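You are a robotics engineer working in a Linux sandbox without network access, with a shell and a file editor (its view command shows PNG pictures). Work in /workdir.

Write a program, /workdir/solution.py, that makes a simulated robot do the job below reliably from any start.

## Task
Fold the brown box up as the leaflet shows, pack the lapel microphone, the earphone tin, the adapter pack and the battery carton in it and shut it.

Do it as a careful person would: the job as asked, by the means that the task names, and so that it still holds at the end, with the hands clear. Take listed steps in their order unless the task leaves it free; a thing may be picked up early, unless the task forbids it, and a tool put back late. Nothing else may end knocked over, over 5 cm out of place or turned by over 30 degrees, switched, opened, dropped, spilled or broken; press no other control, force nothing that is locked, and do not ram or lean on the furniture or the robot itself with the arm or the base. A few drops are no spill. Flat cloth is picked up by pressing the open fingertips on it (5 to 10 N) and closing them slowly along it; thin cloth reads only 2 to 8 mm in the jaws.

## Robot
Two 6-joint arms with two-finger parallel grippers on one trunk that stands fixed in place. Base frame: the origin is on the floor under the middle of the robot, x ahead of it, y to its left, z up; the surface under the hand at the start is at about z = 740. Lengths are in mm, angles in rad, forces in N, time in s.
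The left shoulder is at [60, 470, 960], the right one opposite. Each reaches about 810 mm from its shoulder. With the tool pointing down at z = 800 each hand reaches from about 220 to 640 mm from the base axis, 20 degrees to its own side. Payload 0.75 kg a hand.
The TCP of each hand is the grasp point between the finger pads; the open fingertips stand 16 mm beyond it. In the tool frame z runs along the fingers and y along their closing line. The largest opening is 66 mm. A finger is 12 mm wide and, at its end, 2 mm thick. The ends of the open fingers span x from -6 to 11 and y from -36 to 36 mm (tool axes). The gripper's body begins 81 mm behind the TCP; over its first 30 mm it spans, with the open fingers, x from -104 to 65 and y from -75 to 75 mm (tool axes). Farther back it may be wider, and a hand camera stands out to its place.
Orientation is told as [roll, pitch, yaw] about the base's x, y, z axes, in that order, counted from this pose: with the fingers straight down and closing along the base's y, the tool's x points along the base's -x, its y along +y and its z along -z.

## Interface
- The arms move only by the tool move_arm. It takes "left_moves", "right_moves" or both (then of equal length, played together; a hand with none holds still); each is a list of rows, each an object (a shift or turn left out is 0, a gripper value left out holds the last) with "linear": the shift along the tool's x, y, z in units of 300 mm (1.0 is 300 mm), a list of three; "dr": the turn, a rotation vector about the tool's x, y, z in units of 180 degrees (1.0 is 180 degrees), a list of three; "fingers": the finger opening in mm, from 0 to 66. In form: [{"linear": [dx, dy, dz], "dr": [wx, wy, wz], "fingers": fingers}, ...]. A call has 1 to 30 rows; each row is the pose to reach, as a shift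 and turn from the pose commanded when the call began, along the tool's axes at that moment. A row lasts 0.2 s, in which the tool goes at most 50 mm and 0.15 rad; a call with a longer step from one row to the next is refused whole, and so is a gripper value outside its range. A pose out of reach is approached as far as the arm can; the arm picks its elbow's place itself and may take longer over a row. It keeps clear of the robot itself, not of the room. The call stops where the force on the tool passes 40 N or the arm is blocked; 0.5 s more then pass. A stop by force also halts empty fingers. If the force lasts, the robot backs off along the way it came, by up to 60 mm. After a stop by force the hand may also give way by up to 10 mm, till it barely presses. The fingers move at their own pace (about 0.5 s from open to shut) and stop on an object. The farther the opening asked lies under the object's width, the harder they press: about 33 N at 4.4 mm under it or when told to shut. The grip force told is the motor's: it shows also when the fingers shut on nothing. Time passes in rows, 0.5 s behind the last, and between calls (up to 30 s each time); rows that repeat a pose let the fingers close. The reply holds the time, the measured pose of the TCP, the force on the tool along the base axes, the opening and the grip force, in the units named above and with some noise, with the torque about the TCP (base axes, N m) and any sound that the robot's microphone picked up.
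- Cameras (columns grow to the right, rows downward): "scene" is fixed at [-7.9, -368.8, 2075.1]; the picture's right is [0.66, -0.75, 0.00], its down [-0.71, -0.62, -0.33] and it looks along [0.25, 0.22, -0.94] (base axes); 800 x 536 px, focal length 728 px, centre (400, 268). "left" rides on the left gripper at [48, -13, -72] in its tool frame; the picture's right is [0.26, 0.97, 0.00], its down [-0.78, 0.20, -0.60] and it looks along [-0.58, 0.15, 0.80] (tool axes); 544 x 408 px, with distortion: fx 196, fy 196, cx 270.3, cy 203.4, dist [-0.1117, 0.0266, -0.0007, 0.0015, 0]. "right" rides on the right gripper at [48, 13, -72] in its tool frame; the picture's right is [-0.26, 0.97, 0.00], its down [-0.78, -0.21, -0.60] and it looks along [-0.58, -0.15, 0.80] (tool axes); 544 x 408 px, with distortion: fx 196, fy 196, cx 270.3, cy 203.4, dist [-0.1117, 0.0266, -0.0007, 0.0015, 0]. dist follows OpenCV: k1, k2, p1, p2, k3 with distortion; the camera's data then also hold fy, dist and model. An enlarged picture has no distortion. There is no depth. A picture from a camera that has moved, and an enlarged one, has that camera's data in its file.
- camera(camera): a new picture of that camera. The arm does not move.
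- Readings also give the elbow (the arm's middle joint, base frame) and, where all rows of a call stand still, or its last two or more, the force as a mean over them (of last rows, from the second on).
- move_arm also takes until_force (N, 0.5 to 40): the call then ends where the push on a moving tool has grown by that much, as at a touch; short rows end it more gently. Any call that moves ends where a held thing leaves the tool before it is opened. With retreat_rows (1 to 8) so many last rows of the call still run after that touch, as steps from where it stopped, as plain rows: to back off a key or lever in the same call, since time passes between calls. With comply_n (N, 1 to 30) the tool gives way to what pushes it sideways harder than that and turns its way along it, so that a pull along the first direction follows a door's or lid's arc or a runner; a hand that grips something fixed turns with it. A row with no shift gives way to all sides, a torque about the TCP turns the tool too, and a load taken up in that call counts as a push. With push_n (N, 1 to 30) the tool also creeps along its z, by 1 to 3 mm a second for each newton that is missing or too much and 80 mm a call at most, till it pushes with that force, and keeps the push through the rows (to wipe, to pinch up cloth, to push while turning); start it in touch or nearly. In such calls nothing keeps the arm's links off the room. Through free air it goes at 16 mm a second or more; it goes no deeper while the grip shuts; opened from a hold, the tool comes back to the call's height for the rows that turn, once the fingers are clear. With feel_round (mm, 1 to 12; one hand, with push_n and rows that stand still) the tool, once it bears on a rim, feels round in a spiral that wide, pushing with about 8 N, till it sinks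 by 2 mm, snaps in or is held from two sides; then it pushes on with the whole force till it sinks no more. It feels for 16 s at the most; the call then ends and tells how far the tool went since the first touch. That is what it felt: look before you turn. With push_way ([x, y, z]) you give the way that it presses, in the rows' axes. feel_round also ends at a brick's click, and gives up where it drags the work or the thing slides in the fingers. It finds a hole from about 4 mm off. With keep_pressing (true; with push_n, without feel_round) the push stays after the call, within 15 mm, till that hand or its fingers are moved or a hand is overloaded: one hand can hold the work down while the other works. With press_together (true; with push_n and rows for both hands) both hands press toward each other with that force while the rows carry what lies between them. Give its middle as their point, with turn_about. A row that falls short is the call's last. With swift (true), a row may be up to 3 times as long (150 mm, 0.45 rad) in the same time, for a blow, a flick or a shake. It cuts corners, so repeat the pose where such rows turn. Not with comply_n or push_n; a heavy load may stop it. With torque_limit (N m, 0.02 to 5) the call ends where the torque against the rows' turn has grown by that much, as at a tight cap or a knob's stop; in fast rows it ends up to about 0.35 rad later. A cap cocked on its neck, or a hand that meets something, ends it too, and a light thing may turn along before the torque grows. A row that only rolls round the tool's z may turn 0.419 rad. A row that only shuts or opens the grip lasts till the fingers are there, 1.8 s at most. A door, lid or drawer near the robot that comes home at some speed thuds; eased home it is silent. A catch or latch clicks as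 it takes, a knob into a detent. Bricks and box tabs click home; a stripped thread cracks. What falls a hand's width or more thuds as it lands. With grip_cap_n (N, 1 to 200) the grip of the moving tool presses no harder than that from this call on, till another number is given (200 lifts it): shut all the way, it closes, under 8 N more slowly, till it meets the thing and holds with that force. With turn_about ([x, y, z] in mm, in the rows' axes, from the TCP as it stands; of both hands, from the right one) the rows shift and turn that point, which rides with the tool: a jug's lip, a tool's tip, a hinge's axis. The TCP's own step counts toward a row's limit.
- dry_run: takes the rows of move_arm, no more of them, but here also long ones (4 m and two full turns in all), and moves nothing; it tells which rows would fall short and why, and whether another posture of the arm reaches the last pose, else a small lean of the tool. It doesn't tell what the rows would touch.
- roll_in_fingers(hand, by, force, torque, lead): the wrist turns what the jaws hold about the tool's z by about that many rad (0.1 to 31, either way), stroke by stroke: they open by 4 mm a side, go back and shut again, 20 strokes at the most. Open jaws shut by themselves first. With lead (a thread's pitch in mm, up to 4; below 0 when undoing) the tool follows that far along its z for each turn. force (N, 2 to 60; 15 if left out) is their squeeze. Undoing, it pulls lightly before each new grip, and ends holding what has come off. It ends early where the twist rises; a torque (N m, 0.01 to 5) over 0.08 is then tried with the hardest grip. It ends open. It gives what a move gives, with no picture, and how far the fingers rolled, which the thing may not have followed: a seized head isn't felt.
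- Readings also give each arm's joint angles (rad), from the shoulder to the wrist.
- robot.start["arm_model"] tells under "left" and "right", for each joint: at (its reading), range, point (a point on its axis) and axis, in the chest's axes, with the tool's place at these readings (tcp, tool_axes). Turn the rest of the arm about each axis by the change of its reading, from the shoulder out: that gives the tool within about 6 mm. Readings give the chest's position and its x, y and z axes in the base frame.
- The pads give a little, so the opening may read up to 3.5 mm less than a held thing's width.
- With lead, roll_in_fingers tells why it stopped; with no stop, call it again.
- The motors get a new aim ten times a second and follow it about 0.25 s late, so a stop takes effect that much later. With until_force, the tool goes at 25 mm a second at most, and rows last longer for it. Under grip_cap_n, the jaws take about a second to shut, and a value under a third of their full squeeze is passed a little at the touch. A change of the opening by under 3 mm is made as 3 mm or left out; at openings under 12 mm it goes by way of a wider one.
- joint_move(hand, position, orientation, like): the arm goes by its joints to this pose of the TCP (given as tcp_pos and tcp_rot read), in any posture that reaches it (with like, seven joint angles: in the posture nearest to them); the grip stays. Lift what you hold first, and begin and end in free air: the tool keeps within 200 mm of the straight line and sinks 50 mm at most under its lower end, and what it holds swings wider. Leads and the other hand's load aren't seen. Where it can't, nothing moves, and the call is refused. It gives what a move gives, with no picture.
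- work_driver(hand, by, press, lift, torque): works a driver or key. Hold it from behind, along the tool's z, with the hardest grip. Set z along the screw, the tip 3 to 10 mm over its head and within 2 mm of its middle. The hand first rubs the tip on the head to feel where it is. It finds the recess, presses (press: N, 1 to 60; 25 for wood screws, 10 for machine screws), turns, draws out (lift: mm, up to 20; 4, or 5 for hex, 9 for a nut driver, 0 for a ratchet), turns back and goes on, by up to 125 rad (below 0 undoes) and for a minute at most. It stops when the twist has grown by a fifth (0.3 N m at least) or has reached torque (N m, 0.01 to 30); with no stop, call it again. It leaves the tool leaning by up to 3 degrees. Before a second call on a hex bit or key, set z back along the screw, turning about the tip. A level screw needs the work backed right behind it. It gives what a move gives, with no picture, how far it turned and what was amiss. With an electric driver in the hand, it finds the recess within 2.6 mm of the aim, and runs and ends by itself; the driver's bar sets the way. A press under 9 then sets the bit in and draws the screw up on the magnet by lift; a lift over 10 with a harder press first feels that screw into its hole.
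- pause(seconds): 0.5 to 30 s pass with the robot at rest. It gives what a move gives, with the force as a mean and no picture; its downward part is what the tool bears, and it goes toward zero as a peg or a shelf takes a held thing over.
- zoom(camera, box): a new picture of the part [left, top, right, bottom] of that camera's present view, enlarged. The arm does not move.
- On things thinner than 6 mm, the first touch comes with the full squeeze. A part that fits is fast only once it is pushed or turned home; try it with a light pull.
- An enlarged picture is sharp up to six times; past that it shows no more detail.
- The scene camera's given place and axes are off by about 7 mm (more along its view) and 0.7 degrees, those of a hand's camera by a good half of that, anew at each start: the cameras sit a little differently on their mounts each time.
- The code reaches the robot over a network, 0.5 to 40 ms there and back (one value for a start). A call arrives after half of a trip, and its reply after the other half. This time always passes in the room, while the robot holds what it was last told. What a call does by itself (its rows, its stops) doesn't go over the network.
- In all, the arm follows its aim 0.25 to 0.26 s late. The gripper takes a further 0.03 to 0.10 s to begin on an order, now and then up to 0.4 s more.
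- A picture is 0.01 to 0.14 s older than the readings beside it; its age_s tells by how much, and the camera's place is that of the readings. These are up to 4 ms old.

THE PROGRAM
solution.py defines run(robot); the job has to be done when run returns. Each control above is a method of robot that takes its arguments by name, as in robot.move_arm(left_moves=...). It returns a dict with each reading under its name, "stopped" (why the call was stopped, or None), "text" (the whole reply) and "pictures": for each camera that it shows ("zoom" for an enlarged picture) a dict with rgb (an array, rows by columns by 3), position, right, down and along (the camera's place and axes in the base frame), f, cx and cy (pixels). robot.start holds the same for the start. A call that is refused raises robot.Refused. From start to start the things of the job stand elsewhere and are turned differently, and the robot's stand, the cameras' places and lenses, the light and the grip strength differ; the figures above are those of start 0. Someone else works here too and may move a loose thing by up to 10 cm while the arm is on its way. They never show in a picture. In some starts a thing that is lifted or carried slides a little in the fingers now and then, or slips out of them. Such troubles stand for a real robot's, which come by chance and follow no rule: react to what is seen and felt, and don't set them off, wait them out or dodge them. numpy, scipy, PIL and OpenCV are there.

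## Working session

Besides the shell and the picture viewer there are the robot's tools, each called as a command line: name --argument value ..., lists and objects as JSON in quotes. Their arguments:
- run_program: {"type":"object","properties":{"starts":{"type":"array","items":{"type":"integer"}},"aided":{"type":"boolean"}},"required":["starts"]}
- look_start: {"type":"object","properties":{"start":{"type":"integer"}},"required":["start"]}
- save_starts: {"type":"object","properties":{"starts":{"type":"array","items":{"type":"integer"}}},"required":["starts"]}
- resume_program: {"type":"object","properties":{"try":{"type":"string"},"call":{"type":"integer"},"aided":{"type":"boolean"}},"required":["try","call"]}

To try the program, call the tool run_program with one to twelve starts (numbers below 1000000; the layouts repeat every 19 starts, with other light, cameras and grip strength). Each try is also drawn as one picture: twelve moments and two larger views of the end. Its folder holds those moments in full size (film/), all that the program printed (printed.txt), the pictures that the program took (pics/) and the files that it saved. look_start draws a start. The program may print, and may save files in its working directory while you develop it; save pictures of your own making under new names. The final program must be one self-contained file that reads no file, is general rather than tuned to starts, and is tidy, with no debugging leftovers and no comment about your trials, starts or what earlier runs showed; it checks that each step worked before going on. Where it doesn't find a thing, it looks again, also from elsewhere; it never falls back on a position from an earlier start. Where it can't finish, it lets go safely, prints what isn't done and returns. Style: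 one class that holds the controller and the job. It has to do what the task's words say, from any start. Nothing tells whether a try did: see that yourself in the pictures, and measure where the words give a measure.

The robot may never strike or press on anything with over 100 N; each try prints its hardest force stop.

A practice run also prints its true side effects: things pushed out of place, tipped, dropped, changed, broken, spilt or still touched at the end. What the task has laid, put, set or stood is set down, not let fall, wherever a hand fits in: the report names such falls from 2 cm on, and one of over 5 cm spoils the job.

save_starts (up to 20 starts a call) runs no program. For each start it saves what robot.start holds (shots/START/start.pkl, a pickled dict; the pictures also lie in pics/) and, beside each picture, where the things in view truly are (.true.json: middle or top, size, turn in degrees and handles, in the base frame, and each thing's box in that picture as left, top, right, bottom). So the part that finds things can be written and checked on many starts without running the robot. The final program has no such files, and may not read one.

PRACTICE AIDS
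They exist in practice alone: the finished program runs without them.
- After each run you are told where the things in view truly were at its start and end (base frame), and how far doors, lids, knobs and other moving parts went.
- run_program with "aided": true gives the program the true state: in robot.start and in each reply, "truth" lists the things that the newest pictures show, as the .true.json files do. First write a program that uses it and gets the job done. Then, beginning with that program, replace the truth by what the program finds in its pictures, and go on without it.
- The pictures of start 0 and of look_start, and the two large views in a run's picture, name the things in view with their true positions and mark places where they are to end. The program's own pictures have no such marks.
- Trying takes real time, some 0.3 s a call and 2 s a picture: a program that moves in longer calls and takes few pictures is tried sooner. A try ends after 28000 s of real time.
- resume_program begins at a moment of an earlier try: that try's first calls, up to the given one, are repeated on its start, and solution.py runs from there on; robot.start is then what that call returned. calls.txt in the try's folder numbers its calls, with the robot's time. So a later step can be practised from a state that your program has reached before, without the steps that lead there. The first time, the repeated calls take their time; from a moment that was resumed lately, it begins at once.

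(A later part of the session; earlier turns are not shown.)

```bash
cd /workdir && a=$(grep -n "def within_reach" solution.py | cut -d: -f1); b=$(grep -n "# -------- the goods" solution.py | tail -1 | cut -d: -f1); sed -n "$((a+9)),${b}p" solution.py
```

```text
    # -------- holding the blank

    def crease(self, panel, along=0.0):
        """A crease's frame in the room, as the panel it hangs on stands now."""
        return self.box @ folded(self.angle)[PANELS[panel][0]] @ crease_of(panel) @ shift([0, along, 0])

    def room(self, tip):
        """How far a hand's body is from the table, the robot's stand and the leaflet, which leans back."""
        x, y, z = carry(tip, HAND).T
        foot, slope = self.leaflet
        return np.min([z - TABLE, np.maximum(x - STAND[0], z - STAND[1]), foot + slope * y + 0.55 * (z - TABLE) - x])

    def easiest(self, hand, plan, choices):
        """The first choice for which the arm goes comfortably and clear through all the plan's poses."""
        margins = []
        for choice in choices:
            poses = plan(choice)
            margins.append(min(min(ease(hand, T), self.room(T) - 10) for T in poses) - 25 * winds_round(hand, poses))
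            if margins[-1] >= 0:
                break
        return choices[int(np.argmax(margins))]

    def on_card(self, x, y, lean, heading, roll=0, z=CARD):
        """Pose with the lowest corner of the shut fingertips at a place of the box frame."""
        R = aim(lean, heading, heading + roll)
        return self.box @ pose(R, [x, y, z]) @ shift([HALF_TIP, 2, 0] * np.clip(10 * R[2], -1, 1))

    def press(self, force, **tips):
        """Sets shut fingertips down on the card and presses it on the table."""
        self.swing(fingers={h: 0 for h in tips}, **{h: shift([0, 0, 110]) @ T for h, T in tips.items()})
        self.check_box()
        self.glide(**{h: shift([0, 0, 10]) @ T for h, T in tips.items()})
        self.glide(speed=25, **tips)
        self.lean_on(**{h: [0, 0, -force] for h in tips})
        self.check_box()

    def hold(self, hand, x, y, lean, heading, roll=0, force=12):
        """One hand holds the box down while the other works."""
        def plan(style):
            return [shift([0, 0, z]) @ self.on_card(x, y, *style, roll) for z in (0, 110)]

        styles = [(lean + more, heading - turn * np.sign(heading)) for more in (0, 2, 4, 6) for turn in (0, 8)]
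        self.press(force, **{hand: plan(self.easiest(hand, plan, styles))[0]})
        self.holder = hand

    def lift_off(self, *hands):
        """Hands stop pressing and go straight up."""
        self.holder = None
        self.lean_on(**{h: [0, 0, 0] for h in hands})
        self.glide(**{h: shift([0, 0, 110]) @ self.target(h) for h in hands})

    def let_go(self, *hands):
        """Lifts hands off the box, once the others are out of the way, and parks them."""
        for other in set(HANDS) - set(hands):
            self.park(other)
        self.lift_off(*hands)
        self.park()

    def park(self, *hands):
        self.swing(**{h: self.parked[h] for h in hands or HANDS})

    def slide(self, goal, weight):
        """Slides the box to a pose with one hand on its lid and one on its floor, each pressing with
        `weight` N. It goes in short steps, as a fingertip that falls behind wedges itself on the table."""
        motion, tips = goal @ inv(self.box), {}
        for hand, spots, heading, roll in [("left", [(0, 250)], -120, 0), ("right", [(-30, -10), (0, -48)], 75, 180)]:
            def plan(style):
                T = self.on_card(*style, heading, roll)
                return [shift([0, 0, z]) @ M @ T for M in (np.eye(4), motion) for z in (0, 110)]

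            tips[hand] = plan(self.easiest(hand, plan, [(*spot, lean) for spot in spots for lean in range(12, 40, 3)]))[0]
        self.press(weight, **tips)
        tips = {h: shift((self.tip(h) - T)[:3, 3] * [1, 1, 0]) @ T for h, T in tips.items()}
        ways = {h: (motion @ T - T)[:3, 3] for h, T in tips.items()}
        self.lean_on(**{h: weight * (0.6 * way / (np.linalg.norm(way) + 2) - [0, 0, 1]) for h, way in ways.items()})
        for f in np.linspace(0, 1, int(max(map(np.linalg.norm, ways.values())) / 12) + 2)[1:]:
            self.glide(speed=40, **{h: blend(self.box, goal, f) @ inv(self.box) @ T for h, T in tips.items()})
            for _ in range(1 if f < 1 else 3):
                if max(np.linalg.norm((self.tip(h) - self.target(h))[:2, 3]) for h in HANDS) > 3:
                    self.lean_on(**{h: [*self.firmer(h, weight + 8, [1, 1, 0])[:2], -weight] for h in HANDS})
        self.box = goal
        self.let_go(*HANDS)

    # -------- folding

    def jaws(self, frame, side, tilt, skew):
        """Tool axes with the jaws across a crease: `side` (1 or -1) says which finger is the outer
        one, `tilt` leans the fingers toward the free edge and `skew` along the crease (degrees)."""
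        upright = np.column_stack([[0, side, 0], [side, 0, 0], [0, 0, -1]])
        return frame[:3, :3] @ ry(-np.radians(tilt)) @ rx(np.radians(skew)) @ upright

    def finger_at(self, frame, side, tilt, skew, out, up, offset):
        """Pose with the lower corner of a fingertip, `offset` mm outward of the jaws' middle, at a
        place across a crease."""
        R = self.jaws(frame, side, tilt, skew)
        corner = np.sign(R[2, 0]) * HALF_TIP * min(abs(skew) / 3, 1)
        return pose(R, carry(frame, [out, 0, up])) @ shift([corner, -side * offset, 0])

    def astride(self, frame, side, skew, inner, outer):
        """Pose and opening with the inner and the outer fingertip at places (out, up) across a crease."""
        out, up = np.subtract(outer, inner)
        opening = np.hypot(out, up)
        return self.finger_at(frame, side, np.degrees(np.arctan2(up, out)), skew, *inner, -opening / 2), opening

    def prise(self, hand, frame, width, squeeze, upto=37, back=12.5, inward=5, clinch=0):
        """Raises a flat panel: one fingertip presses behind the crease, the other grips the panel's
        edge, and the hand rolls over the first; `clinch` is a harder squeeze for the end. Tells
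        whether the edge stayed in the jaws."""
        def rolled(angle, style):
            side, first, last = style
            a = np.radians(angle)
            edge = (width * np.cos(a), width * np.sin(a) - CARD / 2 + 0.3) if angle else (66 - back, -CARD / 2 + 0.3)
            return self.astride(frame, side, first + (last - first) * angle / upto, (-back, CARD / 2), edge)[0]

        def plan(style):
            return [shift([0, 0, 70]) @ rolled(0, style)] + [rolled(a, style) for a in np.linspace(0, upto, 6)]

        skews = range(-40, 41, 10)
        styles = sorted(((side, a, b) for side in (1, -1) for a in skews for b in skews),
                        key=lambda k: 2 * abs(k[1]) + abs(k[1] - k[2]) + 8 * self.turned_in(hand, rolled(0, (k[0], 0, 0))))
        style = self.easiest(hand, plan, styles)
        start, poses = rolled(0, style), [rolled(a, style) for a in np.arange(upto, 0, -4)[::-1]]
        # A roll toward the shoulder takes weight off the fingertip.
        toward_shoulder = frame[:2, 0] @ unit(start[:2, 3] - SHOULDER[hand][:2]) > 0.3
        self.swing(fingers={hand: 66}, **{hand: shift([0, 0, 70]) @ start})
        self.glide(**{hand: shift([0, 0, 9]) @ start})
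        self.glide(speed=15, **{hand: shift([0, 0, 3]) @ start})
        self.settle(hand)
        self.glide(speed=15, **{hand: start})
        self.lean_on(**{hand: [0, 0, -12]})
        self.grip(hand, width - 14, squeeze)
        self.lean_on(**{hand: [0, 0, -16] - inward * frame[:3, 0]})
        forces = [self.push[hand] - [0, 0, 6 * toward_shoulder]] * (len(poses) - 1) + [self.push[hand]]
        self.glide(speed=30, push={hand: forces}, **{hand: poses})
        if clinch:
            self.grip(hand, width - 14, clinch)
        self.wait(7)
        opening = self.reply[hand + "_gripper_width"]
        self.send({hand: [self.wanted[hand]] * 2}, {hand: min(opening + 7, 66)}, {hand: [[0, 0, -5], [0, 0, 0]]})
        self.glide(**{hand: shift([0, 0, 80]) @ self.target(hand)})
        self.grip(hand, 66)
        return opening > width - 12

    def turned_in(self, hand, tip):
        """How much a hand's small camera faces away from its own shoulder, from -1 to 1."""
        return tip[:3, 0] @ unit(tip[:3, 3] - SHOULDER[hand])

    def standing(self, panel, angles):
        """A panel's frame in the room (as its crease's, but turned with it) if some folds were at these angles."""
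        return self.box @ folded({**self.angle, **angles})[panel] @ crease_of(panel)

    def behind(self, panel, angles, R, finger, out, along):
        """Where the tip of a finger (1 or -1) is when it lies `out` and `along` from a panel's
        crease and the finger touches the panel's outside; R holds the tool's axes."""
        frame = self.standing(panel, angles)
        points = (FINGER * [1, finger, 1]) @ R.T @ frame[:3, :3] + [out, along, 0]
        corners = carry(inv(crease_of(panel)), [(x, y, 0) for x, y in PANELS[panel][3]])
        low, high = corners.min(0), corners.max(0)
        over = (points[:, 0] <= high[0]) & (points[:, 1] >= low[1]) & (points[:, 1] <= high[1])
        return carry(frame, [out, along, -CARD / 2 - points[over, 2].max(initial=0)])

    def under(self, crease, panel, angles, R, finger, overlap):
        """Where the tip of a finger (1 or -1) is when it touches a raised panel from outside,
        `overlap` mm from the free edge; R holds the tool's axes."""
        across = [[f * width_of(panel), 0, -CARD / 2] for f in (0, 0.5, 1)]
        root, _, edge = face = carry(inv(crease) @ self.standing(panel, angles), across)
        points = (FINGER * [1, finger, 1]) @ R.T @ crease[:3, :3]
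        low = max(edge[2] - overlap * (1 if edge[0] > root[0] else unit(edge - root)[2]), 1.0)
        up = low - points[:, 2].min()
        points = points[up + points[:, 2] < max(edge[2], low) + 1.5]
        return carry(crease, [(np.interp(up + points[:, 2], face[:, 2], face[:, 0]) - points[:, 0]).max(), 0, up])

    def hook(self, hand, crease, panel, stages, styles, seconds, force=11):
        """Gets the outer fingertip under a raised panel's edge, takes the panel through stages of
        fold angles, holds it at the last and lets it come back."""
        gap = carry(inv(crease) @ self.standing(panel, stages[0]), [width_of(panel), 0, -CARD / 2])[2]

        def hooked(stage, style):
            side, first, skew = style
            R = self.jaws(crease, side, np.interp(sum(stage.values()), [30, 90], [first, -15]), skew)
            overlap = np.interp(sum(stage.values()), [30, 65], [min(gap - 1, 16), 16])
            return pose(R, self.under(crease, panel, stage, R, side, overlap)) @ shift([0, -33 * side, 0])

        def path(style):
            poses = [hooked(stage, style) for stage in stages]
            beside = shift(9 * crease[:3, 0]) @ poses[0]
            bite = [shift(-d * crease[:3, 0]) @ T for d, T in zip((2, 2.5, 2), poses)]
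            return [shift([0, 0, 80]) @ beside, beside] + bite + poses[3:]

        above, beside, *poses = path(self.easiest(hand, path, styles))
        self.swing(fingers={hand: 66}, **{hand: above})
        self.glide(**{hand: shift([0, 0, 5]) @ beside})
        self.glide(speed=15, **{hand: beside})
        self.settle(hand, tries=2)
        self.follow(hand, poses)
        self.insist(hand, force, 2.0, 5)
        self.wait(seconds)
        back = [T for T, stage in zip(poses, stages) if sum(stage.values()) > 0.45 * sum(stages[-1].values())][::-1]
        self.glide(speed=60, push={hand: [0, 0, 0]}, **{hand: back + [shift(8 * crease[:3, 0]) @ back[-1]]})
        self.glide(**{hand: shift([0, 0, 80]) @ self.target(hand)})

    def fold_over(self, panel, along, upto, styles):
        """Takes a raised panel so far over that it comes back to the angle wanted."""
        start = self.angle[panel] if self.angle[panel] > 36 else 13.0
        stages = [{panel: a} for a in (start, start + 10, *np.arange(upto, start + 18, -16)[::-1])]
        self.hook("left", self.crease(panel, along), panel, stages, styles, 8, 22)
        self.angle[panel] = sprung_back(upto)

    def fold_ear(self, end, which, upto=146):
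        """Sweeps an ear in with the outer fingertip, then takes it on with the inner one and
        squeezes it toward its side."""
        panel, side, hand = f"{end} {which} ear", end + " side", "right" if which == "front" else "left"
        wall, start, outer = self.standing(side, {}), self.angle[panel], ENDS[end] * -MIRROR[hand]
        up = np.sign(self.crease(panel)[2, 1])
        outward, away = self.crease(side)[:3, 0], self.crease(panel)[:3, 0]

        def sweeping(angle, style):
            """Low at first and rising, or the side would lean in and the ear dig into the card under it."""
            R = self.jaws(self.crease(side), outer, *style)
            height = max(-15, 44 * np.sin(np.radians(style[0])) - 16) + np.interp(angle, [0, 50], [0, 9])
            return pose(R, self.behind(panel, {panel: angle}, R, outer, 42, up * height)) @ shift([0, -22 * outer, 0])

        def squeezing(angle, style):
            """The hand's pose and opening."""
            R = self.jaws(self.crease(side), outer, *style)
            inner = self.behind(panel, {panel: angle}, R, -outer, 40, -7 * up)
            to_wall = (inner - self.behind(side, {}, R, outer, 22, 0)) @ wall[:3, 2] / -(outer * R[:, 1] @ wall[:3, 2])
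            opening = np.clip(to_wall + np.interp(angle, [100, 125], [14, 0]), 0, 66)
            return pose(R, inner) @ shift([0, outer * opening / 2, 0]), opening

        def sweep(style):
            return [shift([0, 0, 70] + 16 * outward) @ sweeping(start, style), sweeping(45, style), sweeping(100, style)]

        styles = [(tilt, -outer * skew) for tilt in (0, 6, 12, 18, 24, 30) for skew in (28, 34, 40)]
        first = self.easiest(hand, sweep, styles)
        second = self.easiest(hand, lambda k: [squeezing(a, k)[0] for a in (35, 90, upto)], styles)
        beside = shift(16 * outward) @ sweeping(start, first)
        self.swing(fingers={hand: 44}, **{hand: shift([0, 0, 70]) @ beside})
        self.glide(**{hand: beside})
        self.settle(hand)
        self.glide(speed=40, **{hand: [sweeping(a, first) for a in np.linspace(start, 50, 7)]})
        self.glide(speed=40, **{hand: [sweeping(a, first) for a in np.linspace(60, 100, 5)]})
        self.check_box()
        again, opening = squeezing(35, second)
        self.glide(**{hand: [shift(35 * away) @ sweeping(60, first)]})
        self.glide(fingers={hand: opening}, **{hand: [shift(25 * away) @ again, again]})
        poses, openings = zip(*[squeezing(a, second) for a in np.linspace(40, upto, 12)])
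        self.glide(speed=40, fingers={hand: openings}, **{hand: list(poses)})
        self.wait(10)
        poses, openings = zip(*[squeezing(a, second) for a in np.linspace(upto - 12, 65, 6)])
        self.glide(speed=60, fingers={hand: openings}, **{hand: list(poses)})
        self.glide(**{hand: shift([0, 0, 70]) @ self.target(hand)})
        self.angle[panel] = 86.0

    def either_way(self, hand, frame, skews):
        """Ways to set the jaws across a crease, first those with the small camera toward the shoulder."""
        sides = sorted((1, -1), key=lambda side: self.turned_in(hand, pose(self.jaws(frame, side, 0, 0), frame[:3, 3])))
        return [(side, skew) for skew in skews for side in sides]

    def feel_table(self, hand):
        """Lets the fingertips sink on the table just under them. Gives how much higher than their aim they stay."""
        self.lean_on(**{hand: [0, 0, -10]})
        return self.tip(hand)[2, 3] - self.target(hand)[2, 3]

    def raise_front_wall(self):
        """Takes the front wall up against the ears by its raised edge, then pushes on close above
        the wall top, so that the crease under that gives and not the one over it."""
        hand, crease, flat = "right", self.crease("front wall", -40), self.angle["front wall"] < 12
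        rest = np.array([0, 1, 5] if flat else [self.angle[p] for p in FRONT])
        rising = [] if flat else [(rest, 24)]
        rising += [([a, rest[1] + b, rest[2] + b], out) for a, b, out in
                   [(10, 4, 35), (22, 6, 31), (42, 6, 24), (66, 6, 20), (90, 6, 18)] if a > rest[0] + 1]
        bending = [((90, top, 22), out) for top, out in [(20, 18), (40, 17), (60, 15), (80, 12)]]

        def pushing(stage, out, style):
            side, tilt, skew = style
            R = self.jaws(crease, side, tilt, skew)
            return pose(R, self.behind("inner wall", dict(zip(FRONT, stage)), R, side, out, -40)) @ shift([0, -33 * side, 0])

        styles = [(side, tilt, skew) for tilt in (-40, -34) for side, skew in self.either_way(hand, crease, (0, 10, -10, 20))]
        style = self.easiest(hand, lambda k: [pushing(*stage, k) for stage in rising + bending], styles)
        poses = [pushing(*stage, style) for stage in rising + bending]
        beside = self.finger_at(crease, *style, 113, 4, 33) if flat else shift(24 * crease[:3, 0]) @ poses[0]
        self.swing(fingers={hand: 66}, **{hand: shift([0, 0, 60]) @ beside})
        self.glide(**{hand: shift([0, 0, 5]) @ beside})
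        self.glide(speed=15, **{hand: beside})
        if flat:
            beside = shift([0, 0, self.feel_table(hand) + 2]) @ beside
            self.glide(speed=15, push={hand: [0, 0, 0]}, **{hand: [shift([0, 0, 4]) @ beside, beside]})
            self.settle(hand, tries=3)
            scoop = ((7, 0), (14, 0), (16, 5), (23, 10))
            self.follow(hand, [shift([0, 0, z] - inward * crease[:3, 0]) @ beside for inward, z in scoop])
        self.follow(hand, poses[:len(rising)])
        for T in poses[len(rising):]:
            self.follow(hand, [T], limit=22)
            self.insist(hand, 22, 4.0)
        self.wait(6)
        away = [shift([0, 0, z] + out * crease[:3, 0]) @ poses[-1] for out, z in ((15, 15), (70, 25))]
        self.glide(speed=60, push={hand: [0, 0, 0]}, **{hand: away})
        self.angle.update(zip(FRONT, (51, 43, 13)))

    def roll_front_wall(self):
        """One fingertip rolls the inner wall over the ears while the other backs the front wall.
        An inner wall that is curled already has to clear the ears first."""
        hand, crease = "right", self.crease("front wall", -50)

        def outside(panel, angles, out):
            return carry(inv(crease) @ self.standing(panel, angles), [out, 0, -CARD / 2])[::2]

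        def rolling(front, top, inner, style):
            """The hand's pose and opening. With no angle for the inner wall it keeps off that."""
            side, skew = style
            R, angles = self.jaws(crease, side, -38, skew), dict(zip(FRONT, (front, top, inner or 0)))
            if inner is None:
                return pose(R, self.behind("front wall", angles, R, side, 32, -50)) @ shift([0, -side * 33, 0]), 66
            if top + inner < 90 or front <= 70:
                return pose(R, self.behind("inner wall", angles, R, -side, 33, -50)) @ shift([0, side * 25, 0]), 50
            return self.astride(crease, side, skew, outside("inner wall", angles, np.interp(top + inner, [90, 180], [35, 31])),
                                outside("front wall", angles, np.interp(top + inner, [90, 180], [30, 18])))

        rest = np.array([self.angle[p] for p in FRONT])
        if rest[0] > 78:
            stages = [(90, 90, 40)]
        elif rest[1:].sum() > 88:
            stages = [(a, 0, None) for a in (48, 60, 70, 80, 89)] + [(89, 60, 45), (89, 65, 55), (89, 78, 62), (89, 88, 75)]
        else:
            stages = [rest] + [np.maximum(rest, stage) for stage in ROLL if sum(stage) > rest.sum() + 8]
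        styles = self.either_way(hand, crease, (10, 5, 0, 15, -10, 20, -20))
        style = self.easiest(hand, lambda k: [rolling(*stage, k)[0] for stage in stages], styles)
        poses, openings = zip(*[rolling(*stage, style) for stage in stages])
        aside = crease[:3, 0] * (0.65 if rest[0] > 78 else 1)
        self.swing(fingers={hand: openings[0]}, **{hand: shift(32 * aside + [0, 0, 45]) @ poses[0]})
        self.glide(**{hand: shift(12 * aside) @ poses[0]})
        self.follow(hand, poses, openings)
        self.seat_tabs(hand, crease, style[0])

    def seat_tabs(self, hand, crease, side):
        """The jaws squeeze the rolled wall just above the floor, where alone its tabs don't jam on
        their way to the slots; the inner finger then draws them down."""
        low, openings = zip(*[self.astride(crease, side, 18, (-w, 4), (1.4, 4)) for w in (27, 20, 14, 8)])
        self.glide(speed=30, fingers={hand: 28}, push={hand: [0, 0, 0]}, **{hand: shift([0, 0, 18]) @ low[0]})
        for _ in range(3):
            self.follow(hand, low[:1], openings[:1])
            self.insist(hand, 11, 1.5)
            self.follow(hand, low[1:], openings[1:])
            self.grip(hand, 0)
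            for lift in (4, 8, 11):
                if self.reply[hand + "_gripper_width"] > 9.5:
                    self.glide(speed=15, **{hand: shift([0, 0, lift]) @ low[-1]})
            for tilt in (0, 6, 12):
                if "click" not in self.sounds:
                    self.glide(speed=15, **{hand: shift([0, 0, -2]) @ self.finger_at(crease, side, tilt, 18, -3.3, 4, 0)})
            self.wait(3)
            self.glide(speed=40, fingers={hand: 28}, push={hand: [0, 0, 0]}, **{hand: shift([0, 0, 4]) @ low[1]})
            if "click" in self.sounds:
                break
        self.angle.update({p: LOCKED[p] for p in FRONT})
        self.glide(fingers={hand: 44}, **{hand: shift([0, 0, 90]) @ low[1]})

    # -------- the goods
```

```bash
cd /workdir && cp solution.py tmp/final_118.py && rm -rf tmp/src_118 && cp -r src tmp/src_118 && python3 -m pyflakes solution.py 2>&1 | head; md5sum solution.py
```

```text
python3.13: No module named pyflakes
826b984959ce4d91cdd3385fcff22f36  solution.py
```

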